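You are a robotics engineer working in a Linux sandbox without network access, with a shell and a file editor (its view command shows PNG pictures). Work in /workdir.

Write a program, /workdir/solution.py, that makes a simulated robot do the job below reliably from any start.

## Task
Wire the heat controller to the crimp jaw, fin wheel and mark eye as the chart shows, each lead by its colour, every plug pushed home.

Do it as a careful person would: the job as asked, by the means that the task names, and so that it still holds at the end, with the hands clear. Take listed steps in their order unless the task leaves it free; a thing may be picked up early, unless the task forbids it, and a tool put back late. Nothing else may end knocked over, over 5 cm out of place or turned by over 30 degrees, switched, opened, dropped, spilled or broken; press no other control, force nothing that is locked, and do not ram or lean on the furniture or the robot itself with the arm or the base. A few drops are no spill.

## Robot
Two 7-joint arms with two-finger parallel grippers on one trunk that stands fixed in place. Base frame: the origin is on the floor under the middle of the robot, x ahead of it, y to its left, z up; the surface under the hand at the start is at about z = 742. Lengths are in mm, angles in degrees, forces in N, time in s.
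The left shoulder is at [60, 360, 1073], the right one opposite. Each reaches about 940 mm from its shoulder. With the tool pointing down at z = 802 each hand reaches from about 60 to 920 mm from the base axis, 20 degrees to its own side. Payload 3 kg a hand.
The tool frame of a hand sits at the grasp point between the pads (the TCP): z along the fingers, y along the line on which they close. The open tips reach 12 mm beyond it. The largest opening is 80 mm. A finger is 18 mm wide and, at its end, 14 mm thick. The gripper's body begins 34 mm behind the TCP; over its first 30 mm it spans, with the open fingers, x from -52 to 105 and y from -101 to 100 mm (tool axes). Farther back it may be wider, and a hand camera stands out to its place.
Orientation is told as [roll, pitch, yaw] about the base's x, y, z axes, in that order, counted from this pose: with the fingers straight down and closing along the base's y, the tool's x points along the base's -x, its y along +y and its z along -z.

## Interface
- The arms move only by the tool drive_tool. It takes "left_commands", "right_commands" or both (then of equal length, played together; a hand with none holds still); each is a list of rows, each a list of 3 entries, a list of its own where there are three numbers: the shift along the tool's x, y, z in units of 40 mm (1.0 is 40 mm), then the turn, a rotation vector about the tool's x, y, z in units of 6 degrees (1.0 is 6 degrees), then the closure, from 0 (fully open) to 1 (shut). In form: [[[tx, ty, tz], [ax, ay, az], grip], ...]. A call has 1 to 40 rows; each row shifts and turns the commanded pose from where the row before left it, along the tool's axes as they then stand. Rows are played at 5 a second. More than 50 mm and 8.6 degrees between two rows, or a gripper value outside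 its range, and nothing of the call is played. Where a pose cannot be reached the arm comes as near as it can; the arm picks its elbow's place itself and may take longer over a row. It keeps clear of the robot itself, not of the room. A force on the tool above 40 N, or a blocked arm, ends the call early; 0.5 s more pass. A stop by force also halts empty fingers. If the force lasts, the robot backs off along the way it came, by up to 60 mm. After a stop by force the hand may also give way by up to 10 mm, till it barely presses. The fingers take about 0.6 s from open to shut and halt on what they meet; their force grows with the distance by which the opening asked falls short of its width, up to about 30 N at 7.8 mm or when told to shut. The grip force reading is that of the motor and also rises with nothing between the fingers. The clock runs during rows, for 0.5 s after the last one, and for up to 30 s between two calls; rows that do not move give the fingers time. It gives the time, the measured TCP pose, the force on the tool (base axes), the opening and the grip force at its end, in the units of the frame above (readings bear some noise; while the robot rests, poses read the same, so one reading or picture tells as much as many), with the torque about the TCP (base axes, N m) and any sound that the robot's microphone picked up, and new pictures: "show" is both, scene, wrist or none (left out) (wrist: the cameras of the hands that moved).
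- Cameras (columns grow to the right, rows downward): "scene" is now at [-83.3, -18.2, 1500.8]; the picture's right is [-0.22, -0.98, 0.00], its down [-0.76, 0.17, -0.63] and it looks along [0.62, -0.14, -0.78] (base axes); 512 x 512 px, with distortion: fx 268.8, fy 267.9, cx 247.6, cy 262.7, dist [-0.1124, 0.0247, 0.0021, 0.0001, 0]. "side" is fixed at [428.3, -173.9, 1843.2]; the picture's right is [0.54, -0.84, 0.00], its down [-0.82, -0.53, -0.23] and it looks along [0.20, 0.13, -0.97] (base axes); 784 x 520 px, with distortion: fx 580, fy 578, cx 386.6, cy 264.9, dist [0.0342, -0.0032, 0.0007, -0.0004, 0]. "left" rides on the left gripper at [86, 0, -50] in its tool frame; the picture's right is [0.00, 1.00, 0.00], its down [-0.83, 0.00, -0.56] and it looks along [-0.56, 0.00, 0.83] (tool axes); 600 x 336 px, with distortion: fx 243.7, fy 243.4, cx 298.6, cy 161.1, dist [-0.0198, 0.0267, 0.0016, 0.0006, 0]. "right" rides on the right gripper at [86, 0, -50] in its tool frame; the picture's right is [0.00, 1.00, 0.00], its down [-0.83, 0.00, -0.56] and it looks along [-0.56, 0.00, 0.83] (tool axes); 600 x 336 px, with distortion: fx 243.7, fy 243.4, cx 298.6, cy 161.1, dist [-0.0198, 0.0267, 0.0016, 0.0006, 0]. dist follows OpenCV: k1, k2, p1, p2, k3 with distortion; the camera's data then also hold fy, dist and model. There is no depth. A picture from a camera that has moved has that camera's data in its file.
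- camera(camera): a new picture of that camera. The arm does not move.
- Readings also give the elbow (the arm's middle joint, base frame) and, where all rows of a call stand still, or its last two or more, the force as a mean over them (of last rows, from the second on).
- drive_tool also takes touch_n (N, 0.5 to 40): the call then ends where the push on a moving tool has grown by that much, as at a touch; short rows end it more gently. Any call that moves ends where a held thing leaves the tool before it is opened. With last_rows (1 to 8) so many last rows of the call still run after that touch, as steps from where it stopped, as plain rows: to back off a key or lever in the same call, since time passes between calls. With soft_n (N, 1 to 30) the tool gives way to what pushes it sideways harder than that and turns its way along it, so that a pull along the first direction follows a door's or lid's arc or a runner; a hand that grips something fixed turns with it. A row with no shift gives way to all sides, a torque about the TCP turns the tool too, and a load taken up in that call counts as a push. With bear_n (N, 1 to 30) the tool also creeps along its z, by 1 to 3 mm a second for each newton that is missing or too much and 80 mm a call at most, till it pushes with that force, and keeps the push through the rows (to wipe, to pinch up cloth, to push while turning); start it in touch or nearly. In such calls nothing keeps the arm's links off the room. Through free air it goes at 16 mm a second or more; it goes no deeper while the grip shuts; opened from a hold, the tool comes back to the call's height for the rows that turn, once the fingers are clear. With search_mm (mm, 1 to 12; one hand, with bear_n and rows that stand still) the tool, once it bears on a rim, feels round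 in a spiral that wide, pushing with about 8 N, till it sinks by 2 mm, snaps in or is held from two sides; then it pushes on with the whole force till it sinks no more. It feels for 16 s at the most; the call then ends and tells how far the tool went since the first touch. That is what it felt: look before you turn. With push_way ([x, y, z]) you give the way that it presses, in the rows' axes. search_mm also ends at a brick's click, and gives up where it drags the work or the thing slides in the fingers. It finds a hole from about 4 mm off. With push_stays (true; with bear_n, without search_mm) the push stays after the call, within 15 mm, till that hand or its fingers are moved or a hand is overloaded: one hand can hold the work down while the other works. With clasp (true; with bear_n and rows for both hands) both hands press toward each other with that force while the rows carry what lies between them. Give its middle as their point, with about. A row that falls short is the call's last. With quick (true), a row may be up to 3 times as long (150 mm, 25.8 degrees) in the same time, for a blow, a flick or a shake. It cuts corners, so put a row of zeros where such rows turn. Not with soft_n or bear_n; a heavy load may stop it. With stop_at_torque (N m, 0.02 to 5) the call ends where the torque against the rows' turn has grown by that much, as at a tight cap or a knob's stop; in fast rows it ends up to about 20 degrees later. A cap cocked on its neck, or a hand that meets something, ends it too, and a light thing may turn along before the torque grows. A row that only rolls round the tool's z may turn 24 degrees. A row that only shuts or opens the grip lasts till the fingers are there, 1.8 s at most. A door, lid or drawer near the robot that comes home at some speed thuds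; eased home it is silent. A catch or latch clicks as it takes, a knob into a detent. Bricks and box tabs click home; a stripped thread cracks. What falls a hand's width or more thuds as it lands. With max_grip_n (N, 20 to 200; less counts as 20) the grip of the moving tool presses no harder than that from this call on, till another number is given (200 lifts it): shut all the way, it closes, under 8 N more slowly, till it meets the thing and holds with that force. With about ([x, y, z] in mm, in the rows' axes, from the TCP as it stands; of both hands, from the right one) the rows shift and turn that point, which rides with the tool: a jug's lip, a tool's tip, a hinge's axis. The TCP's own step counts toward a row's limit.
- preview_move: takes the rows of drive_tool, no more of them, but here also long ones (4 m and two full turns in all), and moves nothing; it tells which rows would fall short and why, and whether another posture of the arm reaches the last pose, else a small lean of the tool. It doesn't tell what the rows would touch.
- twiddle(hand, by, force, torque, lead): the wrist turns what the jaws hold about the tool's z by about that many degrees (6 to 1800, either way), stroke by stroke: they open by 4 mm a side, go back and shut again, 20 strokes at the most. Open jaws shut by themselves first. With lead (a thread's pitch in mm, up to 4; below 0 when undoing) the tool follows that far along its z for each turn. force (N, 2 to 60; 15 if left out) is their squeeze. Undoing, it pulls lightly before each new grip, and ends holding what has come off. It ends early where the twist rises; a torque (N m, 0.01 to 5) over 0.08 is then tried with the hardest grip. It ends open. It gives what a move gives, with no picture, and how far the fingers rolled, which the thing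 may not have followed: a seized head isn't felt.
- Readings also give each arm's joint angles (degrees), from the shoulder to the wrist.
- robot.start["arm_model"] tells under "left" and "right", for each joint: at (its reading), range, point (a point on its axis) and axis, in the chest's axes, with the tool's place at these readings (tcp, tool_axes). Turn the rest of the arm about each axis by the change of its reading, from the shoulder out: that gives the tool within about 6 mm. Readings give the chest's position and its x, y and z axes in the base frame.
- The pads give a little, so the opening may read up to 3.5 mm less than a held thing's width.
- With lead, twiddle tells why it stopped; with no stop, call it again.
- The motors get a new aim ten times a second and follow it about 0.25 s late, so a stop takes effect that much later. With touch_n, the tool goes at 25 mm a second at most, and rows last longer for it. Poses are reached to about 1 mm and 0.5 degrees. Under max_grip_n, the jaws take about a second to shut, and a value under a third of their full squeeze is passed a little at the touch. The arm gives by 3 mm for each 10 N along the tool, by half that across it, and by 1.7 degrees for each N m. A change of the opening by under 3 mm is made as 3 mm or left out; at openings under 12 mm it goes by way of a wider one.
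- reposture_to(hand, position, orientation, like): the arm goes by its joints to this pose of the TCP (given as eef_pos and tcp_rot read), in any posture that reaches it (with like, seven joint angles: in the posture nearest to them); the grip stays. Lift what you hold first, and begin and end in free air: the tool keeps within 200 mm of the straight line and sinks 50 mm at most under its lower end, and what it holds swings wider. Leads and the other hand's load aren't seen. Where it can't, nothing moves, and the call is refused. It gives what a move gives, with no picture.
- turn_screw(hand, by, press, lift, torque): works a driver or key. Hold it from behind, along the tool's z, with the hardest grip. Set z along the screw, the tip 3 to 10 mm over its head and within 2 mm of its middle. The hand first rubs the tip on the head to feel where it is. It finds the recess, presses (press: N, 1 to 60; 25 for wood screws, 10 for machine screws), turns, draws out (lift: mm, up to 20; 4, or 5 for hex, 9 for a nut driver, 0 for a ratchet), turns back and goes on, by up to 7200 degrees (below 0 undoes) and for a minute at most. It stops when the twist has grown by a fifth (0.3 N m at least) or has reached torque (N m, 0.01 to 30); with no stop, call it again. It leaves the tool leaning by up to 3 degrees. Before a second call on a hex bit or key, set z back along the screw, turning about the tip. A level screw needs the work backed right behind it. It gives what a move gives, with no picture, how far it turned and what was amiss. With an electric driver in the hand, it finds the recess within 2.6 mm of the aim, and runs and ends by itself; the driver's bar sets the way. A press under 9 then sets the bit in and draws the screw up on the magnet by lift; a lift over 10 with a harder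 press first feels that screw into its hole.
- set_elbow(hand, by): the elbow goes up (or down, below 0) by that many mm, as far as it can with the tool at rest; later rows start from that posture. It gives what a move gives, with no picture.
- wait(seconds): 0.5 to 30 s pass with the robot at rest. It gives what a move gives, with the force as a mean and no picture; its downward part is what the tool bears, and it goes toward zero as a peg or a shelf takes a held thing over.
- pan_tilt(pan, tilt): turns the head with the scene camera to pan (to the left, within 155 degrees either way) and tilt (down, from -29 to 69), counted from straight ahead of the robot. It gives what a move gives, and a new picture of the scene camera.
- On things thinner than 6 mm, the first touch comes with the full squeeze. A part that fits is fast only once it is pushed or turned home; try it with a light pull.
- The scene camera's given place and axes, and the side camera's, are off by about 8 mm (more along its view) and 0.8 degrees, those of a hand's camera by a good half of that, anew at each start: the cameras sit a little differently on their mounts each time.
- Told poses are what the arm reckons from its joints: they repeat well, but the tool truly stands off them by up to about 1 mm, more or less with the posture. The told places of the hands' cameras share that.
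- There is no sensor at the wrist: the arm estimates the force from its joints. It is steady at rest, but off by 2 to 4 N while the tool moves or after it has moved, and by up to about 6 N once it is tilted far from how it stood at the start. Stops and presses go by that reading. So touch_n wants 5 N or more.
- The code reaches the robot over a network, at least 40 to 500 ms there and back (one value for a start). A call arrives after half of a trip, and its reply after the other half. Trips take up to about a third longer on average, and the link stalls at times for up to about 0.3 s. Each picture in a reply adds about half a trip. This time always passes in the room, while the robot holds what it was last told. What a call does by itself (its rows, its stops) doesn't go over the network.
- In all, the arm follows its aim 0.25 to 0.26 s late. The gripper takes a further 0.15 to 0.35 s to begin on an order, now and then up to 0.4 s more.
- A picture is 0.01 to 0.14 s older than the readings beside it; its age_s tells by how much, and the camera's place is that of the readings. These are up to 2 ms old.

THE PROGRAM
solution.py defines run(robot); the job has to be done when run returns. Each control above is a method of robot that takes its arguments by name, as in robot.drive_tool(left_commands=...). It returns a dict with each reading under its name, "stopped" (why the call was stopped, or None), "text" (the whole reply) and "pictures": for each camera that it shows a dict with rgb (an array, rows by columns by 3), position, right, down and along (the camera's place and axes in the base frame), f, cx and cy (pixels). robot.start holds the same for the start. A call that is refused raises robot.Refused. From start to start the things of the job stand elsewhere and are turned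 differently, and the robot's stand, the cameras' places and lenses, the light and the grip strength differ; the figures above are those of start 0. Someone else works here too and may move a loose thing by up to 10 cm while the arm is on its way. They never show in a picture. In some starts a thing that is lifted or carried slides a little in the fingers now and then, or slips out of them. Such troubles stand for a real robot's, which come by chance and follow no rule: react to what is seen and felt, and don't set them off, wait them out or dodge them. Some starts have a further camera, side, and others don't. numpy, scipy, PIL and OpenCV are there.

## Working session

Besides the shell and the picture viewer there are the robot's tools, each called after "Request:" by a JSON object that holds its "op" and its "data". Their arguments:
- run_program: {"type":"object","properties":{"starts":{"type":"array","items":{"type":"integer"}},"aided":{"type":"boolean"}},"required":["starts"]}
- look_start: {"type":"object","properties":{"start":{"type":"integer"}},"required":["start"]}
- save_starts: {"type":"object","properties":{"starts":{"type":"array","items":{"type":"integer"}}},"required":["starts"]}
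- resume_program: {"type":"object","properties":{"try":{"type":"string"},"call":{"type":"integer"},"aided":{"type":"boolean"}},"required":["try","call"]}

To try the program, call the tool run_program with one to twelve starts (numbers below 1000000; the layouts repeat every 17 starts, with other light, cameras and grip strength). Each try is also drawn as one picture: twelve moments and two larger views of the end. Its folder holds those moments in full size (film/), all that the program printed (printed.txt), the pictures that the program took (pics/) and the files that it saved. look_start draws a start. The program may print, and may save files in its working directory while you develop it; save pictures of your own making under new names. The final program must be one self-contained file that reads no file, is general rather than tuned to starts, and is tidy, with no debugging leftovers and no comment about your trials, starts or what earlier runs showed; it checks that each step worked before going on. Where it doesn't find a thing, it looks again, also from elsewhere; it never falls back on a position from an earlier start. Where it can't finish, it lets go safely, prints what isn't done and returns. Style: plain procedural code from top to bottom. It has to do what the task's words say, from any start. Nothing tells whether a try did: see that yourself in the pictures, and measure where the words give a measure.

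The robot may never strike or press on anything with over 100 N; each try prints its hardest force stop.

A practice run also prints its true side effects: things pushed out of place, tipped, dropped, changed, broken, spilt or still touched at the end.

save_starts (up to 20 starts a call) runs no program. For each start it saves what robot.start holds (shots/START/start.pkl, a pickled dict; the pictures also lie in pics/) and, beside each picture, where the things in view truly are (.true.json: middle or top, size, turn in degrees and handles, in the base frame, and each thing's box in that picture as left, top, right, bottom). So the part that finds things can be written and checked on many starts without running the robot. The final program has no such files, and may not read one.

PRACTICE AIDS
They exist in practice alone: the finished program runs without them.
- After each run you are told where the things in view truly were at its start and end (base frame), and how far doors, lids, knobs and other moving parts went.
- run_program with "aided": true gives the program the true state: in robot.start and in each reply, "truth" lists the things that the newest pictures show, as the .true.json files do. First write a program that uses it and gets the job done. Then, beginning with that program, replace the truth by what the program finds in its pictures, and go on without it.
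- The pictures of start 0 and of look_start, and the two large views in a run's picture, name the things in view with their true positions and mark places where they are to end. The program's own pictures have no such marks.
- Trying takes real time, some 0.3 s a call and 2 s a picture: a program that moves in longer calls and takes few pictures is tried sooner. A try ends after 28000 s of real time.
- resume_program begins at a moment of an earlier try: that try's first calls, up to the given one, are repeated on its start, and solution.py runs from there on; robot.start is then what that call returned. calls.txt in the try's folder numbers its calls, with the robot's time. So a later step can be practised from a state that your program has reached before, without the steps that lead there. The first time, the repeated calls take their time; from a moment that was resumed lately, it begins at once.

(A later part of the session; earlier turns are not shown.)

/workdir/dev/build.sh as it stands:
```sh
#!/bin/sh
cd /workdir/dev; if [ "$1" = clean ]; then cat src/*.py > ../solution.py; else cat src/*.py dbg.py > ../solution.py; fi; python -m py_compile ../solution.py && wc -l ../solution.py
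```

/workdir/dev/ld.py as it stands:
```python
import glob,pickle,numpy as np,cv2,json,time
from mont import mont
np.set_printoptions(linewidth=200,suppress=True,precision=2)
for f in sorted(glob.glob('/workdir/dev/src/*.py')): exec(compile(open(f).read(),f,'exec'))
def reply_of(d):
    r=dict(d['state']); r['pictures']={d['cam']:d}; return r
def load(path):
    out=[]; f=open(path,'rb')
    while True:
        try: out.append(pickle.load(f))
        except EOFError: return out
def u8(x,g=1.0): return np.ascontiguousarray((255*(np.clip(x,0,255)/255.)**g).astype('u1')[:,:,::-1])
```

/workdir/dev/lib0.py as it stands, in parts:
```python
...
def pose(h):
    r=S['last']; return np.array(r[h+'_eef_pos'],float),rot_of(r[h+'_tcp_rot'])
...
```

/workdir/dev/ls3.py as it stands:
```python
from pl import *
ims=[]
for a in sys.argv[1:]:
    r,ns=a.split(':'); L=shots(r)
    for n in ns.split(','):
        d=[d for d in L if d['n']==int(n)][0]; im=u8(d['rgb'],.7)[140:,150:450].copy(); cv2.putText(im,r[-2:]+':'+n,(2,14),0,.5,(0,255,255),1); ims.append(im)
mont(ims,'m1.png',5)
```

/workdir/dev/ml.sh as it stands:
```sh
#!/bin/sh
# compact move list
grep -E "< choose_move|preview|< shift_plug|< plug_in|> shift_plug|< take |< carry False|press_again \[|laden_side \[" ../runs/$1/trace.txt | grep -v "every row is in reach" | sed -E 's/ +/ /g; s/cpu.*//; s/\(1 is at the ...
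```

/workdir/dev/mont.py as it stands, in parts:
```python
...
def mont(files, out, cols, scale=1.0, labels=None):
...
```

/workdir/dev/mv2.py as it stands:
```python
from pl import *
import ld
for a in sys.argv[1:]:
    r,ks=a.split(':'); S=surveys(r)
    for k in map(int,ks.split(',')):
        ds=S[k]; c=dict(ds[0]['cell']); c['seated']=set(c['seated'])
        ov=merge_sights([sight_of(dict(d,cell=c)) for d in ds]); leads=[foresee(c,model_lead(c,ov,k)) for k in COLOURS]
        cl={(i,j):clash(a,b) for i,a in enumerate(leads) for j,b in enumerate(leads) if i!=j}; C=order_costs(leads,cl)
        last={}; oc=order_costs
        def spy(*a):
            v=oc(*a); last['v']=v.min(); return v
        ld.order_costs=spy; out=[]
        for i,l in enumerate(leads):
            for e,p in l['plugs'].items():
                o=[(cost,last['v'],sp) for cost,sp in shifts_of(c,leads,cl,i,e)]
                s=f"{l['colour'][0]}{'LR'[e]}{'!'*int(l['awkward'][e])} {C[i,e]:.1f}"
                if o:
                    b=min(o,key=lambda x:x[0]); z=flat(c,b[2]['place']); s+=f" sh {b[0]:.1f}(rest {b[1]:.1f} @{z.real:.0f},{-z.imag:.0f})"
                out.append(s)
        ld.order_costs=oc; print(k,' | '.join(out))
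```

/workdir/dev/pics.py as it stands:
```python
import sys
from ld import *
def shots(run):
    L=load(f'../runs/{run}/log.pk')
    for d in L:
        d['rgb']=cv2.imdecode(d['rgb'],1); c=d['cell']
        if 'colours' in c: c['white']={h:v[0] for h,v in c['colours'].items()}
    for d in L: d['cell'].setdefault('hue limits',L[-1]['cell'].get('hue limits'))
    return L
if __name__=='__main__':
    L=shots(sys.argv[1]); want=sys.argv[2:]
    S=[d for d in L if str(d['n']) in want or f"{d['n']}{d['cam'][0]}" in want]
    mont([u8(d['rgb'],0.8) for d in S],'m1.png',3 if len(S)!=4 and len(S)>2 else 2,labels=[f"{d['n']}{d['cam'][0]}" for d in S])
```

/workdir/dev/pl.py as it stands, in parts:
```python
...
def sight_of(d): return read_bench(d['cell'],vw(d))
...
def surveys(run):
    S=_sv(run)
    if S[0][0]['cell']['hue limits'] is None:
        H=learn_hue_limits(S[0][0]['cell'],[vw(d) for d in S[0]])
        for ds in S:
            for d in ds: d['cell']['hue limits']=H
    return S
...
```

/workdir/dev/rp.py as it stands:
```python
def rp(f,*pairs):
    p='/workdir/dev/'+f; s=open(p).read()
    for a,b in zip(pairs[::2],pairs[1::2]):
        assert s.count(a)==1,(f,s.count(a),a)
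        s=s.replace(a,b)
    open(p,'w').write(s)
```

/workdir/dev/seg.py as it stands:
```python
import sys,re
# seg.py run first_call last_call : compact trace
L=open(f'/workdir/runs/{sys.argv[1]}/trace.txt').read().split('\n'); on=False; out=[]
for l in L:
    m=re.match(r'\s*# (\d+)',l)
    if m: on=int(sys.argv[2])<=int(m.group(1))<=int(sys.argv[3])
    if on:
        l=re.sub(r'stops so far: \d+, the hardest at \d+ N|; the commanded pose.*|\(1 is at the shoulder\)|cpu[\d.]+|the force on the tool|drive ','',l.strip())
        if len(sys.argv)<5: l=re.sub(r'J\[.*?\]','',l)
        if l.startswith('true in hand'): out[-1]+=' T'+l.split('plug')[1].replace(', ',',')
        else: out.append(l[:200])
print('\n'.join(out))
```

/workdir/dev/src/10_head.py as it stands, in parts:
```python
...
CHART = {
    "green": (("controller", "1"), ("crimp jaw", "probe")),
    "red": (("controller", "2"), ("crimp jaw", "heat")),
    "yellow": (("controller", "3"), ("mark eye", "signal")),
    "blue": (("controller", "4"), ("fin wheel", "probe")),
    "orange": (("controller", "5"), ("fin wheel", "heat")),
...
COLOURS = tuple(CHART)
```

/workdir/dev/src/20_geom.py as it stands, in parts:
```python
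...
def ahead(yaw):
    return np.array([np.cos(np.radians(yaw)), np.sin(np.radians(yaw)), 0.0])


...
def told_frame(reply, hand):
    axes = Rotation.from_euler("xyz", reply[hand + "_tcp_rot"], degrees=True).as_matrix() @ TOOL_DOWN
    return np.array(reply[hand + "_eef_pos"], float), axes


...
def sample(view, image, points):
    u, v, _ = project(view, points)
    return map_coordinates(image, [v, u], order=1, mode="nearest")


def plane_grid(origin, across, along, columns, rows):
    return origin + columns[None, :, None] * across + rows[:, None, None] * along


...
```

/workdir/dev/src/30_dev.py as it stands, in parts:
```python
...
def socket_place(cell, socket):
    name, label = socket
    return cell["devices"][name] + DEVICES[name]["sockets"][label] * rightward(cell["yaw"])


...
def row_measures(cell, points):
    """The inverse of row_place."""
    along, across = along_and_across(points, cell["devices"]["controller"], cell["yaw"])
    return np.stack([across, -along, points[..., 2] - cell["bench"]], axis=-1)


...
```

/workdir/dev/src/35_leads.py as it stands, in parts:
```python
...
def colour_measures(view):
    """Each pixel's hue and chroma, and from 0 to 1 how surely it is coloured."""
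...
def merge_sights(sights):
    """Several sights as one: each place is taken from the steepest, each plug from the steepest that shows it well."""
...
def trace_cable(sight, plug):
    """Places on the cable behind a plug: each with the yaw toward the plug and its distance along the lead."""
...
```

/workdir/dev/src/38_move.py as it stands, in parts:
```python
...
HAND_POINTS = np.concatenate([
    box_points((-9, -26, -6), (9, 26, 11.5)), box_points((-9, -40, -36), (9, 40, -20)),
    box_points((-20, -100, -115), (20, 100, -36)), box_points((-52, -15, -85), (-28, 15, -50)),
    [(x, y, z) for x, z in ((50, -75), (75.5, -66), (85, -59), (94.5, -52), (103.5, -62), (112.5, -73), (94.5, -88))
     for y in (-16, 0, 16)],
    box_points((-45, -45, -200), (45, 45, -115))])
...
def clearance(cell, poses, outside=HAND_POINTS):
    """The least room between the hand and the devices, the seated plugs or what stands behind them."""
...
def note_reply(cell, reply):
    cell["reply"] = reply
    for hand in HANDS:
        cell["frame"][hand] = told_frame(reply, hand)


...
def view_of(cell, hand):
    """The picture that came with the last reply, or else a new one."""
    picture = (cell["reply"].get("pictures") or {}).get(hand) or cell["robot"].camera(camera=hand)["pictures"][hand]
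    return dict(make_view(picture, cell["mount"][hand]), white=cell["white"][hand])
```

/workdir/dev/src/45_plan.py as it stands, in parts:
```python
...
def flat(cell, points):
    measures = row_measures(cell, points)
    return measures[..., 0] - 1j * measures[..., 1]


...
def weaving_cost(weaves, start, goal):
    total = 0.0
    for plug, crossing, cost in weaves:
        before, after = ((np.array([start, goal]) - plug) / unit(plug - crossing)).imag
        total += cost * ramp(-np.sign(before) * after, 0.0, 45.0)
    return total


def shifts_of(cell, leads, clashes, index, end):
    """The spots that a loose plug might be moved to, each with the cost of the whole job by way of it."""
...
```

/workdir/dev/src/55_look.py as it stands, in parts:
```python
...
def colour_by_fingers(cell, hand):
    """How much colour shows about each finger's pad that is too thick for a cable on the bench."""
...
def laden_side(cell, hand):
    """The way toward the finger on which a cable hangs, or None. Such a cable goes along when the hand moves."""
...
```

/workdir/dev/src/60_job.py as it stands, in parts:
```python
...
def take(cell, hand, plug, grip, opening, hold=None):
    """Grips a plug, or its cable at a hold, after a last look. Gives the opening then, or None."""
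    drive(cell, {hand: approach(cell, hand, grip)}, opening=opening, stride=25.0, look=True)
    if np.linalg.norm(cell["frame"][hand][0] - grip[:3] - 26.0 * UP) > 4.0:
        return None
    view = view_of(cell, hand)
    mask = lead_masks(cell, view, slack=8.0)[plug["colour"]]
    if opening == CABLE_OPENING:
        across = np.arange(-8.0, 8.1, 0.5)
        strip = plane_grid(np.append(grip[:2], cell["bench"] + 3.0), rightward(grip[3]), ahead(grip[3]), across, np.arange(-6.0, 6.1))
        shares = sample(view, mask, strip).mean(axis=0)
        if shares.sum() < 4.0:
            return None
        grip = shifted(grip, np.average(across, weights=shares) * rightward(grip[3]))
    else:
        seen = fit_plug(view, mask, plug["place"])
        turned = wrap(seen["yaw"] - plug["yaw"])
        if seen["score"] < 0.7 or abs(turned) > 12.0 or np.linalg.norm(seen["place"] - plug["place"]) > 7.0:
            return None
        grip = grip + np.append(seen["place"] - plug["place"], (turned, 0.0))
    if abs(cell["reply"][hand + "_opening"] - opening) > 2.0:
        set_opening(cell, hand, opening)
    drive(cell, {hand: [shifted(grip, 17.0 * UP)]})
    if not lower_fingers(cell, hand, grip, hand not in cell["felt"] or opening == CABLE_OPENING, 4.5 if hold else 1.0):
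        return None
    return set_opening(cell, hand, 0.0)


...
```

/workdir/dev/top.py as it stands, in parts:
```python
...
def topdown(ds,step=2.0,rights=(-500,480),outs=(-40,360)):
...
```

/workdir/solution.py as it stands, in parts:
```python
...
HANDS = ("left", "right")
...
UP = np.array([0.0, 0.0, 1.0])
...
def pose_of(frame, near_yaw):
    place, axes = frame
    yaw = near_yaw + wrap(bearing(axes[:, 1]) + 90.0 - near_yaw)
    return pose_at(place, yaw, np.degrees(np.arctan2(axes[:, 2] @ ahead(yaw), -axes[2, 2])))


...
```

View /workdir/dev/m1.png

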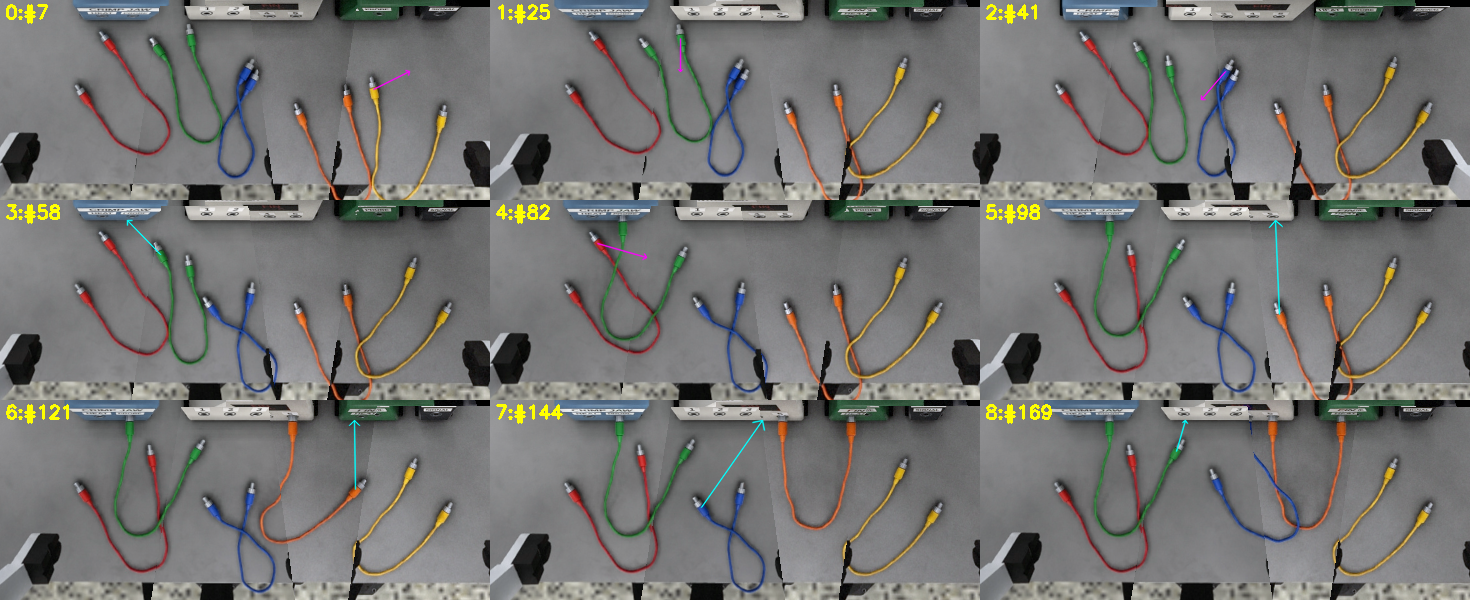

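```bash
cd /workdir/dev; cat > q2.py <<'E'
from pl import *
import os
from multiprocessing import Pool
def job(r):
    out=[]
    try: S=surveys(r)
    except Exception as e: return [r+' ERR']
    n=0
    for k,ds in enumerate(S[:14]):
        c=dict(ds[0]['cell']); c['seated']=set(c['seated'])
        ov=merge_sights([sight_of(dict(d,cell=c)) for d in ds])
        for col in COLOURS:
            if c['seated']&set(CHART[col]): continue
            f=sorted((p for p in ov['plugs'] if p['colour']==col),key=lambda p:-p['score'])[:2]
            if len(f)<2: continue
            f.sort(key=lambda plug: flat(c, plug["place"] - 60.0 * ahead(plug["yaw"])).real)
            T=[trace_cable(ov,p) for p in f]; n+=1
            cu=[(round(t[-1]['yaw']-p['yaw']),int(t[-1]['distance'])) if t else (0,0) for t,p in zip(T,f)]
            if cu[0][0]-cu[1][0]<60: out.append(f'{r}:{k} {col} {cu}')
    return out+[f'{r} n={n}']
R=[os.path.basename(os.path.dirname(f)) for f in sorted(glob.glob('../runs/01[2356]*/log.pk'))]
with Pool(os.cpu_count()) as p:
    tot=0
    for o in p.map(job,R):
        for l in o:
            if 'n=' in l: tot+=int(l.split('n=')[1])
            else: print(l)
    print(tot)
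E
nproc; OMP_NUM_THREADS=1 python q2.py
```

```text
2
012_start27:2 red [(-210, 258), (150, 258)]
012_start31:1 red [(35, 218), (-20, 122)]
012_start31:3 red [(-5, 186), (-40, 178)]
012_start31:5 red [(-10, 186), (-55, 186)]
012_start31:6 red [(40, 218), (-10, 122)]
012_start31:6 blue [(60, 210), (35, 202)]
012_start31:7 blue [(5, 90), (190, 258)]
012_start31:8 red [(-10, 186), (-40, 178)]
012_start31:8 blue [(-110, 258), (165, 202)]
012_start31:9 blue [(-80, 258), (85, 162)]
012_start31:10 blue [(130, 258), (210, 250)]
012_start31:11 blue [(40, 226), (70, 154)]
012_start31:12 blue [(35, 226), (55, 154)]
012_start31:13 blue [(35, 226), (65, 154)]
012_start32:1 blue [(110, 258), (155, 258)]
012_start32:2 blue [(-220, 258), (70, 218)]
012_start32:3 green [(-150, 258), (225, 258)]
012_start32:3 blue [(-225, 258), (165, 258)]
012_start32:4 green [(-145, 258), (225, 258)]
012_start32:4 blue [(-185, 258), (155, 258)]
012_start32:5 green [(-155, 258), (230, 258)]
012_start32:5 blue [(-195, 258), (175, 258)]
012_start32:6 green [(-150, 258), (225, 258)]
012_start32:6 blue [(-180, 258), (170, 258)]
012_start32:7 green [(-150, 258), (225, 258)]
012_start33:0 blue [(-100, 258), (180, 258)]
012_start33:1 blue [(-100, 258), (-130, 258)]
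012_start33:2 blue [(-95, 258), (-115, 258)]
012_start33:3 blue [(-140, 258), (175, 258)]
012_start33:4 blue [(-140, 258), (180, 258)]
012_start33:5 blue [(-155, 258), (180, 258)]
012_start33:6 blue [(-155, 258), (180, 258)]
012_start33:7 blue [(-160, 258), (175, 258)]
013_start24:6 blue [(-165, 258), (140, 218)]
013_start24:7 blue [(-165, 258), (25, 138)]
013_start24:8 blue [(-160, 258), (15, 138)]
013_start24:9 blue [(-170, 258), (20, 146)]
013_start32:3 green [(-200, 258), (195, 258)]
013_start35:1 yellow [(-200, 258), (160, 258)]
013_start35:2 yellow [(-210, 258), (155, 258)]
013_start35:3 yellow [(-215, 258), (155, 258)]
013_start46:0 green [(140, 258), (220, 258)]
013_start46:1 green [(-70, 258), (225, 258)]
013_start46:2 green [(-185, 258), (160, 258)]
013_start46:3 green [(-180, 258), (155, 258)]
013_start46:4 green [(-165, 258), (130, 258)]
013_start46:5 green [(-185, 258), (145, 258)]
013_start46:6 green [(-185, 258), (190, 258)]
013_start46:7 green [(-125, 258), (155, 258)]
013_start46:8 green [(-130, 258), (165, 258)]
013_start46:9 green [(-130, 258), (165, 258)]
015_start34:0 red [(-75, 258), (150, 258)]
015_start34:1 red [(125, 258), (150, 258)]
015_start34:2 red [(-130, 258), (150, 258)]
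015_start34:3 red [(-135, 258), (150, 258)]
015_start34:4 red [(-135, 258), (155, 258)]
015_start34:5 red [(-135, 258), (145, 258)]
015_start34:6 red [(-135, 258), (145, 258)]
015_start34:7 red [(-135, 258), (145, 258)]
015_start41:11 red [(-15, 162), (0, 50)]
015_start48:10 red [(15, 202), (-5, 146)]
015_start48:13 red [(30, 202), (-10, 154)]
015_start49:2 yellow [(25, 194), (-15, 186)]
015_start49:5 orange [(0, 170), (-50, 234)]
015_start49:6 orange [(-10, 178), (-55, 234)]
015_start49:8 green [(-195, 258), (190, 258)]
015_start49:9 green [(-190, 258), (185, 258)]
016_start100:10 green [(-190, 258), (185, 258)]
016_start100:11 green [(-205, 258), (190, 258)]
016_start118:0 blue [(-90, 258), (175, 258)]
016_start118:1 blue [(-100, 258), (-130, 258)]
016_start118:2 blue [(-155, 258), (120, 258)]
016_start118:3 blue [(-145, 258), (170, 258)]
016_start118:4 blue [(-145, 258), (180, 258)]
016_start118:5 blue [(-185, 258), (125, 258)]
016_start118:6 blue [(-195, 258), (120, 258)]
016_start118:7 blue [(-185, 258), (125, 258)]
1191
```

```bash
cd /workdir/dev; cat > tp.py <<'E'
from top import *
import re
def pic(run,ds):
    moves=[];n=0
    for l in open(f'../runs/{run}/trace.txt'):
        m=re.match(r'\s*# (\d+)',l)
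        if m: n=int(m.group(1))
        if l.startswith(' < choose_move ['): moves.append((n,l))
    im=topdown(ds,2.5); c=ds[0]['cell']; px=lambda p:tuple(int(v) for v in (row_measures(c,np.array([p[0],p[1],0.]))[:2]+[500,40])/2.5)
    for n,l in moves:
        if 0<=n-ds[-1]['n']<=4:
            a=[float(v) for v in re.search(r'<(-?\d+),(-?\d+)',l[3:]).groups()]; sp=re.search(r'place:\[([-\d.]+), ([-\d.]+)',l)
            b=[float(v) for v in sp.groups()] if sp else socket_place(c,tuple(re.search(r',\[([a-z ]+),(\w+)\]',l).groups()))
            cv2.arrowedLine(im,px(a),px(b),(255,0,255) if sp else (255,255,0),1,cv2.LINE_AA,tipLength=.1)
    return im
ims=[];lab=[]
for a in sys.argv[1:]:
    r,ks=a.split(':'); S=surveys(r)
    for k in map(int,ks.split(',')): ims.append(pic(r,S[k])); lab.append(f"{r[9:]}:{k}")
mont(ims,'m1.png',4,labels=lab)
E
python tp.py 013_start46:0,9,10,11 015_start34:0,7,8,9 013_start35:3,4 015_start49:9,10 016_start100:9,10,11,12
```

```text
(no output)
```

View /workdir/dev/m1.png

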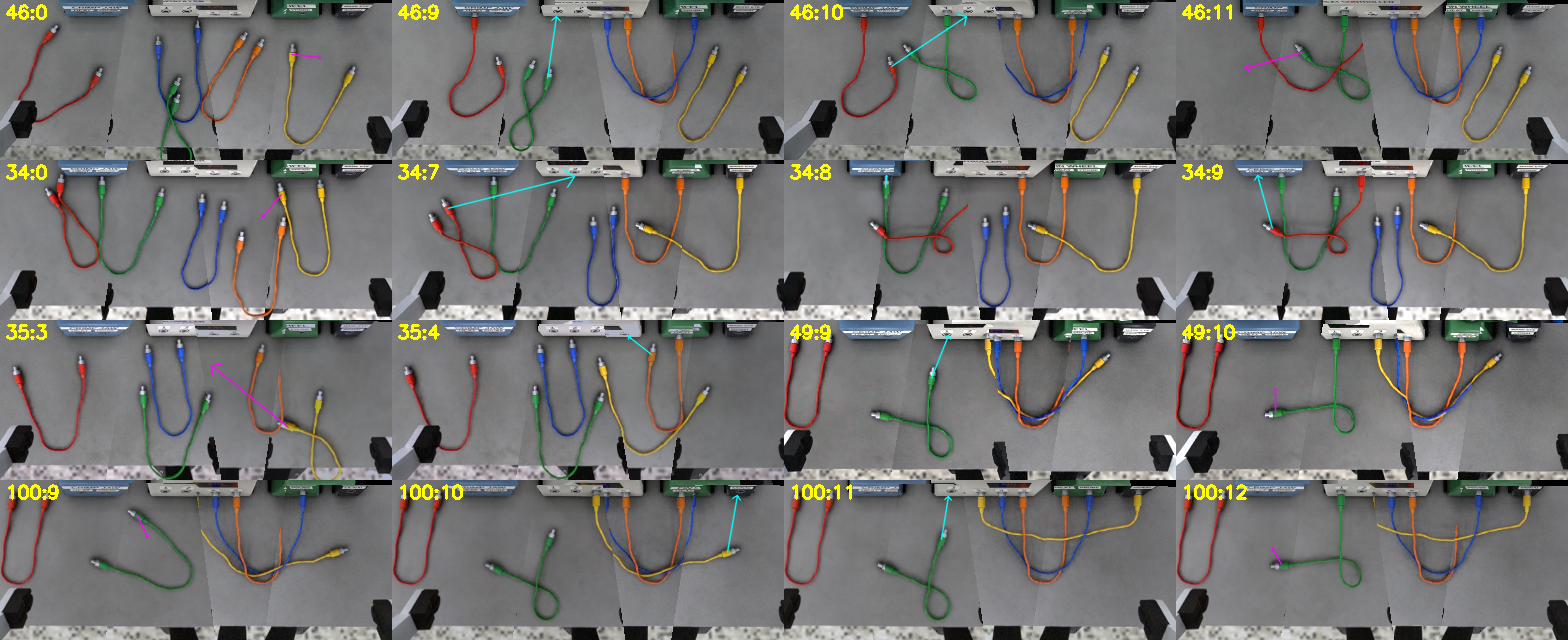

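```bash
cd /workdir/dev; cat > q3.py <<'E'
from pl import *
import os,re
def by_fingers(c,d,wide):
    c=dict(c); c['reply']=reply_of(d); hand=d['cam']; view=view_of(c,hand); place,axes=told_frame(c['reply'],hand)
    coloured = (colour_measures(view)[2] > 0.8).astype(np.uint8)
    thick = (cv2.distanceTransform(coloured, cv2.DIST_L2, 5) > wide[2]).astype(np.float32)
    across = c["reply"][hand + "_opening"] / 2 + np.arange(wide[0], 9.0, 0.5)
    ledges = [plane_grid(place - 6.0 * axes[:, 2], side * axes[:, 1], axes[:, 0], across, np.arange(wide[1], 10.0)) for side in (1.0, -1.0)]
    return sample(view, thick, np.array(ledges)).sum(axis=(1, 2))*0.5
tot=0;cnt=np.zeros(3)
for f in sorted(glob.glob('../runs/01[56]*/trace.txt')):
    r=f.split('/')[-2]; L={d['n']:d for d in shots(r)}; n=0
    for l in open(f):
        m=re.match(r'\s*# (\d+)',l)
        if m: n=int(m.group(1))
        if '> laden_side' in l and n in L:
            v=[by_fingers(L[n]['cell'],L[n],w) for w in ((-5,-15,4.9),(-12,-40,4.9),(-12,-40,4.2))]; tot+=1; cnt+=[x.max()>2.8 for x in v]
            if r.endswith('118') and v[2].max()>2.8: print(r,n,*[x.round() for x in v], (by_fingers(L[n]['cell'],L[n+1],(-12,-40,4.2)).round() if n+1 in L else ''))
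print(tot,cnt)
E
python q3.py
```

```text
016_start118 41 [0. 3.] [0. 5.] [0. 8.] 
016_start118 82 [0. 0.] [2. 0.] [10.  0.] 
016_start118 172 [12.  0.] [157.   0.] [164.   0.] [56.  0.]
016_start118 193 [30.  0.] [30.  0.] [33.  0.] [33.  0.]
016_start118 197 [21.  0.] [21.  0.] [23.  0.] [18.  0.]
016_start118 201 [24.  0.] [24.  0.] [25.  0.] [19.  0.]
016_start118 205 [43.  0.] [43.  0.] [44.  0.] [47.  0.]
016_start118 293 [0. 0.] [0. 0.] [0. 7.] 
016_start118 354 [0. 0.] [0. 5.] [0. 6.] 
016_start118 377 [0. 0.] [0. 2.] [0. 3.] 
016_start118 393 [0. 0.] [0. 7.] [0. 9.] 
016_start118 410 [0. 0.] [1. 0.] [3. 0.] 
016_start118 450 [0. 0.] [0. 0.] [5. 0.] 
016_start118 533 [0. 0.] [5. 0.] [5. 0.] 
016_start118 545 [0. 0.] [ 0. 15.] [ 0. 21.] 
016_start118 556 [0. 0.] [102.   2.] [109.   3.] 
016_start118 568 [0. 0.] [ 0. 10.] [ 0. 17.] 
016_start118 604 [0. 0.] [21.  0.] [23.  0.] 
016_start118 621 [18.  0.] [18.  0.] [20.  0.] [22.  0.]
016_start118 636 [17.  0.] [175.   1.] [183.   2.] [  8. 148.]
016_start118 819 [0. 0.] [0. 3.] [0. 5.] 
016_start118 836 [0. 5.] [ 0. 27.] [ 0. 32.] [ 0. 20.]
016_start118 888 [1. 0.] [14.  0.] [20.  1.] 
016_start118 913 [0. 0.] [26.  0.] [32.  0.] 
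016_start118 1015 [0. 0.] [18.  9.] [22. 16.] 
016_start118 1047 [1. 0.] [2. 0.] [7. 3.] 
016_start118 1088 [0. 3.] [0. 7.] [ 0. 13.] 
016_start118 1099 [0. 0.] [20. 45.] [29. 51.] 
016_start118 1111 [0. 0.] [ 0. 14.] [ 5. 18.] 
016_start118 1123 [0. 0.] [60. 26.] [67. 30.] 
016_start118 1136 [0. 0.] [23. 10.] [27. 15.] 
016_start118 1148 [0. 0.] [ 5. 12.] [10. 21.] 
489 [ 38. 139. 189.]
```

```bash
cd /workdir/dev; grep -n -A2 "> laden_side" ../runs/016*/trace.txt | grep "# " | sed -E 's/.*(start[0-9]+).*# ([0-9]+).*/\1:\2/' | tr '\n' ' '; python ls3.py 016_start118:172,173,621,622,410,636,637,836,837,840
```

```text
start100:65 start109:379 start109:477 start109:491 start115:114 start115:182 start118:173 start118:194 start118:198 start118:202 start118:206 start118:622 start118:637 start118:837 
```

View /workdir/dev/m1.png

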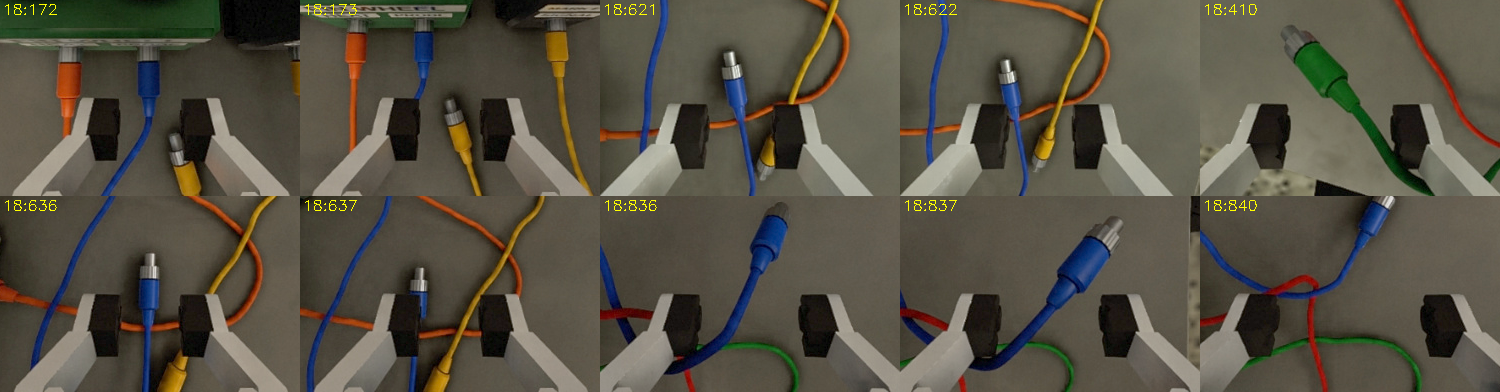

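```bash
cd /workdir/dev; sed -i 's/colour_measures(view)\[2\] > 0.8/colour_measures(view)[2] > wide[3]/; s/for w in ((-5,-15,4.9),(-12,-40,4.9),(-12,-40,4.2))/for w in ((-5,-15,4.9,.3),(-5,-15,4.5,.1),(-7,-25,4.9,.1))/' q3.py; python q3.py
```

```text
016_start118 41 [0. 4.] [0. 5.] [1. 8.] Traceback (most recent call last):
  File "/workdir/dev/q3.py", line 18, in <module>
    if r.endswith('118') and v[2].max()>2.8: print(r,n,*[x.round() for x in v], (by_fingers(L[n]['cell'],L[n+1],(-12,-40,4.2)).round() if n+1 in L else ''))
                                                                                 ~~~~~~~~~~^^^^^^^^^^^^^^^^^^^^^^^^^^^^^^^^^^^
  File "/workdir/dev/q3.py", line 5, in by_fingers
    coloured = (colour_measures(view)[2] > wide[3]).astype(np.uint8)
                                           ~~~~^^^
IndexError: tuple index out of range
```

```bash
cd /workdir/dev; sed -i 's/(-12,-40,4.2))/(-7,-25,4.9,.1))/' q3.py; python q3.py
```

```text
016_start118 41 [0. 4.] [0. 5.] [1. 8.] 
016_start118 172 [14.  0.] [15.  0.] [80.  1.] [26.  0.]
016_start118 193 [33.  0.] [35.  0.] [35.  0.] [37.  0.]
016_start118 197 [23.  0.] [24.  0.] [24.  0.] [20.  0.]
016_start118 201 [26.  0.] [28.  0.] [28.  0.] [21.  0.]
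016_start118 205 [45.  0.] [46.  0.] [46.  0.] [49.  0.]
016_start118 393 [0. 0.] [0. 0.] [0. 4.] 
016_start118 410 [5. 0.] [10.  0.] [14.  0.] 
016_start118 533 [ 0. 34.] [ 0. 43.] [  1. 157.] 
016_start118 545 [0. 2.] [0. 3.] [0. 4.] 
016_start118 556 [0. 0.] [0. 0.] [3. 0.] 
016_start118 568 [0. 3.] [0. 4.] [0. 5.] 
016_start118 604 [0. 0.] [0. 0.] [6. 0.] 
016_start118 621 [20.  0.] [22.  0.] [22.  0.] [0. 0.]
016_start118 636 [21.  0.] [22.  0.] [82.  0.] [ 3. 10.]
016_start118 836 [ 0. 13.] [ 0. 18.] [ 0. 22.] [ 0. 16.]
016_start118 888 [1. 0.] [2. 1.] [22.  1.] 
016_start118 929 [0. 2.] [0. 3.] [0. 5.] 
016_start118 943 [ 0. 54.] [ 0. 65.] [  0. 176.] 
016_start118 1015 [0. 0.] [0. 0.] [ 0. 15.] 
016_start118 1047 [6. 1.] [9. 2.] [11.  4.] 
016_start118 1073 [2. 0.] [6. 0.] [11.  0.] 
016_start118 1088 [0. 6.] [0. 8.] [ 0. 10.] 
016_start118 1099 [0. 0.] [0. 0.] [30.  1.] 
016_start118 1111 [2. 0.] [3. 0.] [ 5. 26.] 
016_start118 1123 [1. 0.] [2. 0.] [3. 3.] 
016_start118 1136 [0. 1.] [0. 2.] [ 0. 20.] 
016_start118 1148 [1. 2.] [3. 3.] [18. 11.] 
489 [ 78.  99. 140.]
```

```bash
cd /workdir/dev; cat > e11.py <<'E'
from rp import rp
rp('src/55_look.py',
'''    """How much colour shows about each finger's pad that is too thick for a cable on the bench."""''',
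'''    """Where colour shows about each finger's pad that is too thick for a cable on the bench."""''',
'''[2] > 0.8).astype(np.uint8)''','''[2] > 0.25).astype(np.uint8)''','5) > 4.9)','5) > 4.7)',
'''    return sample(view, thick, np.array(ledges)).mean(axis=(1, 2))''','''    return sample(view, thick, np.array(ledges)).reshape(2, -1)''',
'''    shares = colour_by_fingers(cell, hand)
    if shares.max() > 0.008 and not cell["reply"]["stopped"]:''','''    thick = colour_by_fingers(cell, hand)
    if thick.mean(axis=1).max() > 0.006 and not cell["reply"]["stopped"]:''',
'''        shares = np.minimum(shares, colour_by_fingers(cell, hand))
    return cell["frame"][hand][1][:, 1] * np.sign(shares[0] - shares[1]) if shares.max() > 0.008 else None
''','''        thick = np.minimum(thick, colour_by_fingers(cell, hand))
    shares = thick.mean(axis=1)
    return cell["frame"][hand][1][:, 1] * (1.0, -1.0)[np.argmax(shares)] if shares.max() > 0.006 else None
''')
rp('src/38_move.py','''def height_of(cell, hand):''','''def adopt_pose(cell, hand, near_yaw):
    """Takes the pose where a hand has come to rest as its commanded one."""
    cell["aim"][hand], cell["pose"][hand] = cell["frame"][hand], pose_of(cell["frame"][hand], near_yaw)


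def height_of(cell, hand):''',
'''                cell["aim"][hand], cell["pose"][hand] = (place, axes), pose_of((place, axes), nearest[3])
''','''                adopt_pose(cell, hand, nearest[3])
''',
'''        cell["aim"][hand] = cell["frame"][hand]
        cell["pose"][hand] = pose_of(cell["frame"][hand], pose[3])
''','''        adopt_pose(cell, hand, pose[3])
''')
rp('src/60_job.py',
'''    cell["aim"][hand], cell["pose"][hand] = cell["frame"][hand], pose_of(cell["frame"][hand], cell["yaw"])
''','''    adopt_pose(cell, hand, cell["yaw"])
''',
'''def let_go(cell, hand, opening):
    """Opens the fingers and draws them up clear; where a cable catches on them, goes back and slips out from under it."""
''','''def tip_off(cell, hand, side):
    """Leans the hand over and back, so that a cable slides off the finger on that side. Tells whether there was room."""
    step = cell["frame"][hand][1].T @ np.cross(side, UP)
    leaning = Rotation.from_rotvec(54.0 * step, degrees=True).apply(HAND_POINTS)
    if height_of(cell, hand) < 120.0 or clearance(cell, [cell["pose"][hand]], leaning) < 8.0:
        return False
    rows = [[[0, 0, 0], (way * step).tolist(), cell["closure"][hand]] for way in [1.0] * 9 + [0.0] * 4 + [-1.0] * 9]
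    note_reply(cell, cell["robot"].drive_tool(**{hand + "_commands": rows}, touch_n=15.0, show="wrist"))
    adopt_pose(cell, hand, cell["pose"][hand][3])
    return True


def let_go(cell, hand, opening):
    """Opens the fingers and draws them up clear. A cable that catches on them is tipped off, or laid down again."""
''',
'''        side = laden_side(cell, hand)
        if side is None:''','''        side = laden_side(cell, hand)
        if side is not None and tip_off(cell, hand, side):
            side = laden_side(cell, hand)
        if side is None:''')
rp('src/45_plan.py',
'''            moves += [(cost + weaving_cost(weaves, here, flat(cell, spot["place"])), plug, socket, spot)
                      for cost, spot in shifts_of(cell, leads, clashes, index, end)]
''','''            cost, spot = min(((cost + weaving_cost(weaves, here, flat(cell, spot["place"])), spot)
                              for cost, spot in shifts_of(cell, leads, clashes, index, end)),
                             key=lambda shift: shift[0], default=(np.inf, None))
            if lead["awkward"][end] and lead["state"]:
                # This plug has to be moved sooner or later, so nothing is saved by putting that off.
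                cost = min(cost, costs[index, end] + 0.5 + 0.4 * len(cell["shifts"][lead["colour"]]))
            if spot:
                moves.append((cost, plug, socket, spot))
''')
rp('dbg.py',"'laden_side', ","'laden_side', 'tip_off', ")
E
python e11.py; ./build.sh; cat > res.py <<'E'
# res.py RUN call hand 'code' : builds a resume test program
import sys,pickle,base64
from ld import load
run,n,code=sys.argv[1],int(sys.argv[2]),sys.argv[3]
c=[d for d in load(f'../runs/{run}/log.pk') if d['n']<=n][-1]['cell']
open('../solution.py','a').write(f'''
import base64
def _run(robot):
    cell=pickle.loads(base64.b64decode({base64.b64encode(pickle.dumps(c))!r})); cell['robot']=robot; note_reply(cell,robot.start)
    for h in HANDS: adopt_pose(cell,h,cell['pose'][h][3])
    {code}
''')
E
python seg.py 016_start118 189 193 | cut -c1-120; sed -n 188,195p ../runs/016_start118/calls.txt | cut -c1-100; python res.py 016_start118 191 'cell["closure"]["left"]=1.0; let_go(cell,"left",42.0)'
```

```text
1683 ../solution.py
# 189 503.7 l [657.2,-82.9,762.4,103.7,19.3] F[0.0,1.5,-1.6] o3.0 
< take 3.00 
> carry
# 190 515.8 l [581.9,-15.5,777.2,60.3,20.2] F[0.8,-1.2,-1.1] o3.0 
< carry True 
> lay_down  left 42.00
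# 191 517.2 l [582.3,-15.5,764.0,60.3,20.1] F[-0.7,-0.5,-0.4] o3.0 
# 192 518.4 l [582.3,-15.5,764.0,60.3,20.1] F[-0.6,-0.5,-0.4] o42.2 
# 193 523.4 l [581.6,-16.0,858.8,60.3,20.1] F[0.3,0.1,-3.7] o42.2 
> laden_side  left
188 502.9 s drive_tool
189 503.7 s drive_tool
190 515.8 s drive_tool
191 517.2 s drive_tool
192 518.4 s drive_tool
193 523.4 s drive_tool
194 526.0 s drive_tool
195 533.3 s drive_tool
```

Request:
{"op": "resume_program", "data": {"try": "016_start118", "call": 191}}

```text
start 118: the program ran to its end; ended at 549 s after 9 calls; force stops 0; side effects: none; picture: runs/017_start118/film.png
truly, at the start (base frame, mm): green lead middle [589.0, 163.0, 751.0]; green plug middle [678.0, 258.0, 755.0], turned -40.0 degrees; green plug middle [712.0, 198.0, 755.0], turned -66.0 degrees; red lead middle [536.0, 273.0, 751.0]; red plug middle [555.0, 382.0, 755.0], turned -42.0 degrees; red plug middle [669.0, 358.0, 755.0], turned -40.0 degrees; yellow lead middle [555.0, -259.0, 751.0]; yellow plug middle [690.0, -181.0, 755.0], turned -66.0 degrees; yellow plug middle [664.0, -324.0, 755.0], turned -90.0 degrees; blue lead middle [543.0, 68.0, 752.0]; blue plug middle [653.0, 62.0, 755.0], turned -107.0 degrees; blue plug middle [671.0, 78.0, 755.0], turned -108.0 degrees; orange lead middle [528.0, -154.0, 751.0]; orange plug middle [609.0, -47.0, 755.0], turned -56.0 degrees; orange plug middle [663.0, -132.0, 755.0], turned -66.0 degrees
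truly, at the end (base frame, mm): green lead middle [589.0, 163.0, 751.0]; green plug middle [678.0, 258.0, 755.0], turned -40.0 degrees; green plug middle [712.0, 198.0, 755.0], turned -66.0 degrees; red lead middle [536.0, 273.0, 751.0]; red plug middle [555.0, 382.0, 755.0], turned -42.0 degrees; yellow lead middle [689.0, -307.0, 761.0]; yellow plug middle [746.0, -213.0, 755.0], turned -60.0 degrees; yellow plug middle [835.0, -271.0, 792.0], turned -78.0 degrees; blue lead middle [678.0, -125.0, 771.0]; blue plug middle [631.0, 3.0, 756.0], turned -149.0 degrees; blue plug middle [812.0, -170.0, 792.0], turned 102.0 degrees; orange lead middle [671.0, -92.0, 767.0]; orange plug middle [776.0, -3.0, 792.0], turned -78.0 degrees; orange plug middle [801.0, -119.0, 792.0], turned -78.0 degrees
4 seated;
```

```bash
cd /workdir/dev; python seg.py 017_start118 1 20 | cut -c1-150 | head -24; python pics.py 017_start118 3 4 5 8 9
```

```text
# 1 518.4 l [582.1,-15.6,764.0,60.3,20.1] F[-0.6,-0.5,-0.4] o42.2 
# 2 523.4 l [581.7,-16.1,858.0,60.3,20.1] F[-0.2,-0.5,-4.0] o42.2 
> laden_side  left
# 3 526.0 l [563.6,-40.1,883.8,60.3,20.1] F[-0.1,1.0,-3.9] o42.2 
< laden_side [0.9, -0.5, 0.0] 
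> tip_off  left [0.9, -0.5, 0.0]
# 4 531.1 l [563.4,-40.6,883.9,60.1,20.0] F[2.1,-1.6,-2.8] o42.2 
< tip_off True 
> laden_side  left
# 5 533.7 l [545.6,-63.5,908.0,60.2,20.1] F[0.2,0.5,-2.9] o42.2 
< laden_side [0.9, -0.5, 0.0] 
# 6 542.4 l [602.1,-25.0,768.4,60.7,20.4] F[0.9,-1.0,-1.5] o42.2 
# 7 543.2 l [605.0,-26.6,768.1,60.6,20.4] F[1.4,-0.5,-1.1] o42.2 
# 8 544.5 l [606.0,-26.7,768.1,60.6,20.4] F[-0.7,-0.6,-0.7] o60.0 
# 9 549.2 l [605.6,-26.2,857.9,60.6,20.1] F[0.7,-1.9,-1.9] o60.0 
> laden_side  left
< laden_side None 
{devices:{controller:[771.6, 86.5, 791.4],crimp jaw:[716.3, 350.3, 791.0],fin wheel:[819.3, -143.1, 793.1],mark eye:[851.8, -268.8, 790.8]},yaw:11.96,
```

View /workdir/dev/m1.png

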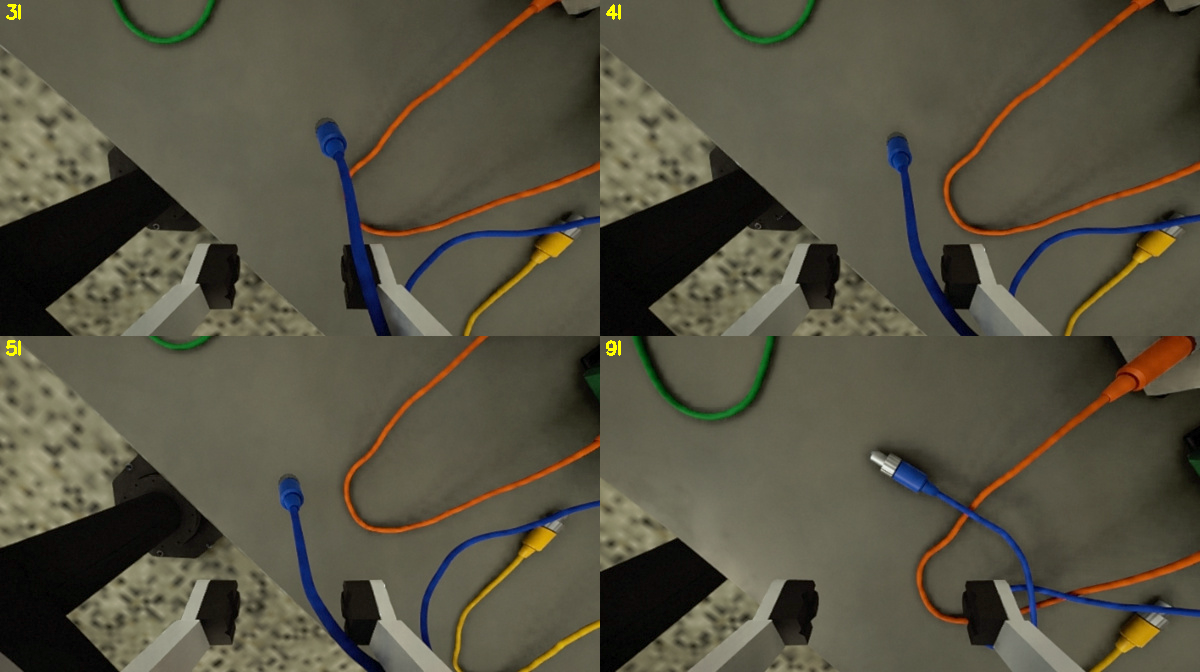

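```bash
cd /workdir/dev; ./build.sh; python res.py 016_start118 408 'cell["closure"]["left"]=1.0; let_go(cell,"left",42.0); travel(cell,"left",survey_pose(cell,"left",0)); wire_all(cell); [travel(cell,h,rest_pose(cell,h)) for h in HANDS]'
```

```text
1683 ../solution.py
```

Request:
{"op": "resume_program", "data": {"try": "016_start118", "call": 408}}

```text
start 118: the program ran to its end; ended at 1873 s after 331 calls; force stops 0; side effects: none; picture: runs/018_start118/film.png
truly, at the start (base frame, mm): green lead middle [589.0, 163.0, 751.0]; green plug middle [678.0, 258.0, 755.0], turned -40.0 degrees; green plug middle [712.0, 198.0, 755.0], turned -66.0 degrees; red lead middle [536.0, 273.0, 751.0]; red plug middle [555.0, 382.0, 755.0], turned -42.0 degrees; red plug middle [669.0, 358.0, 755.0], turned -40.0 degrees; yellow lead middle [555.0, -259.0, 751.0]; yellow plug middle [690.0, -181.0, 755.0], turned -66.0 degrees; yellow plug middle [664.0, -324.0, 755.0], turned -90.0 degrees; blue lead middle [543.0, 68.0, 752.0]; blue plug middle [653.0, 62.0, 755.0], turned -107.0 degrees; blue plug middle [671.0, 78.0, 755.0], turned -108.0 degrees; orange lead middle [528.0, -154.0, 751.0]; orange plug middle [609.0, -47.0, 755.0], turned -56.0 degrees; orange plug middle [663.0, -132.0, 755.0], turned -66.0 degrees
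truly, at the end (base frame, mm): green lead middle [607.0, 222.0, 767.0]; green plug middle [705.0, 324.0, 792.0], turned -77.0 degrees; green plug middle [738.0, 173.0, 792.0], turned -78.0 degrees; red lead middle [614.0, 232.0, 772.0]; red plug middle [694.0, 374.0, 792.0], turned -78.0 degrees; red plug middle [748.0, 129.0, 792.0], turned -77.0 degrees; yellow lead middle [729.0, -107.0, 786.0]; yellow plug middle [757.0, 85.0, 792.0], turned -78.0 degrees; yellow plug middle [835.0, -271.0, 792.0], turned -78.0 degrees; blue lead middle [717.0, -35.0, 783.0]; blue plug middle [767.0, 42.0, 792.0], turned 102.0 degrees; blue plug middle [813.0, -170.0, 792.0], turned 102.0 degrees; orange lead middle [672.0, -89.0, 766.0]; orange plug middle [776.0, -2.0, 792.0], turned -79.0 degrees; orange plug middle [802.0, -119.0, 792.0], turned -78.0 degrees
10 seated; sh:bL+ pl:gL+ pl:rL- sh:rL+ pl:rL+ sh:bL+ sh:bR+ pl:bR+ pl:yR+
```

```bash
cd /workdir/dev; python seg.py 018_start118 1 12 | cut -c1-110 | head -24; ./ml.sh 018_start118; ./build.sh
```

```text
# 1 1146.3 l [525.8,335.3,767.9,34.2,16.9] F[0.0,-0.4,-0.6] o42.2 
# 2 1151.1 l [525.7,335.1,858.0,34.2,16.9] F[0.5,-0.4,-2.3] o42.2 
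> laden_side  left
< laden_side None 
# 3 1156.3 l [525.4,335.6,962.7,34.2,16.9] F[1.4,-1.9,-2.6] o42.2 
# 4 1157.7 l [599.0,346.2,962.8,12.2,22.2] F[-1.2,-0.7,-1.8] o42.2 
> take_posture  left [599.0, 346.4, 988.7, 12.0, 22.0]
# 5 repos 1159.7 l [599.0,347.0,988.0,11.8,21.9] F[0.1,-1.6,-0.8] o42.2 
< take_posture True 
> take_posture  right [679.8, -35.2, 988.7, 12.0, 22.0]
# 6 repos 1162.5 r [679.7,-34.5,988.3,12.1,22.2] F[0.3,-0.3,1.2] o80.2 
< take_posture True 
# 7 1163.7 l [599.3,345.8,964.6,12.3,21.9] F[0.2,-0.3,-2.2] o80.2  r [679.6,-35.0,964.0,11.9,21.8] F[0.1,0.3,0
# 8 1166.0 l [609.8,153.9,963.8,12.3,21.9] F[-0.4,-0.7,-1.7] o80.2  r [691.2,-238.2,963.5,12.0,21.8] F[-0.2,0.
> choose_move
< choose_move [b<576,174,128;1.28>,[controller,4],{place:[582.3, 77.5, 755.7],yaw:99.74}] 
# 9 1170.9 r [558.8,-519.6,997.5,-35.2,19.5] F[0.7,1.5,0.1] o80.2 
# 10 set_e 1172.0 r [559.3,-519.7,997.7,-35.1,19.5] F[-0.5,0.0,0.0] o80.2 
> look_closely  left b<576,174,128;1.28>
# 11 1173.8 l [564.4,152.7,873.6,12.2,27.1] F[-0.3,-1.0,-2.6] o80.2 
# 12 set_e 1176.0 l [564.4,153.1,873.8,12.2,27.1] F[1.7,0.8,-2.2] o80.2 
< look_closely [sight(g<577,359,67;1.32> b<576,174,129;1.33>),b<576,174,129;1.33>] 

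0 [b<576,174,128;1.28>,[controller,4],{place:[582,77],yaw:99}]  [0 unreach] l way(d-11 c42 [568,182,129,20]->[580,88,99,20]) take 13.30  shift_plug True 
1 [g<576,351,76;1.27>,[crimp jaw,probe],None]  take 13.70  plug_in True 
2 [r<586,259,62;1.30>,[crimp jaw,heat],None]  take None  plug_in False 
3 [r<590,258,58;1.30>,[crimp jaw,heat],{place:[608,359],yaw:41}]  [0 unreach] l way(d42 c65 [567,221,58,35]->[576,332,41,35]) take 2.70  shift_plug True 
4 [r<610,358,60;1.30>,[crimp jaw,heat],None]  take 13.70  plug_in True 
5 [b<549,90,163;1.28>,[controller,4],{place:[598,2],yaw:-84}]  [0 unreach] l way(d5 c33 [554,87,163,20]->[597,7,275,20]) take 13.30  shift_plug True 
6 [b<547,-8,-135;1.29>,[controller,4],{place:[638,-185],yaw:-52}]  [0 unreach] r way(d5 c32 [551,-6,-135,20]->[635,-181,-52,20]) take 14.10  shift_plug True 
7 [b<637,-186,-53;1.27>,[controller,4],None]  take 13.70  plug_in True 
8 [y<700,-193,56;1.29>,[controller,3],None]  take 13.30  plug_in True 
1683 ../solution.py
```

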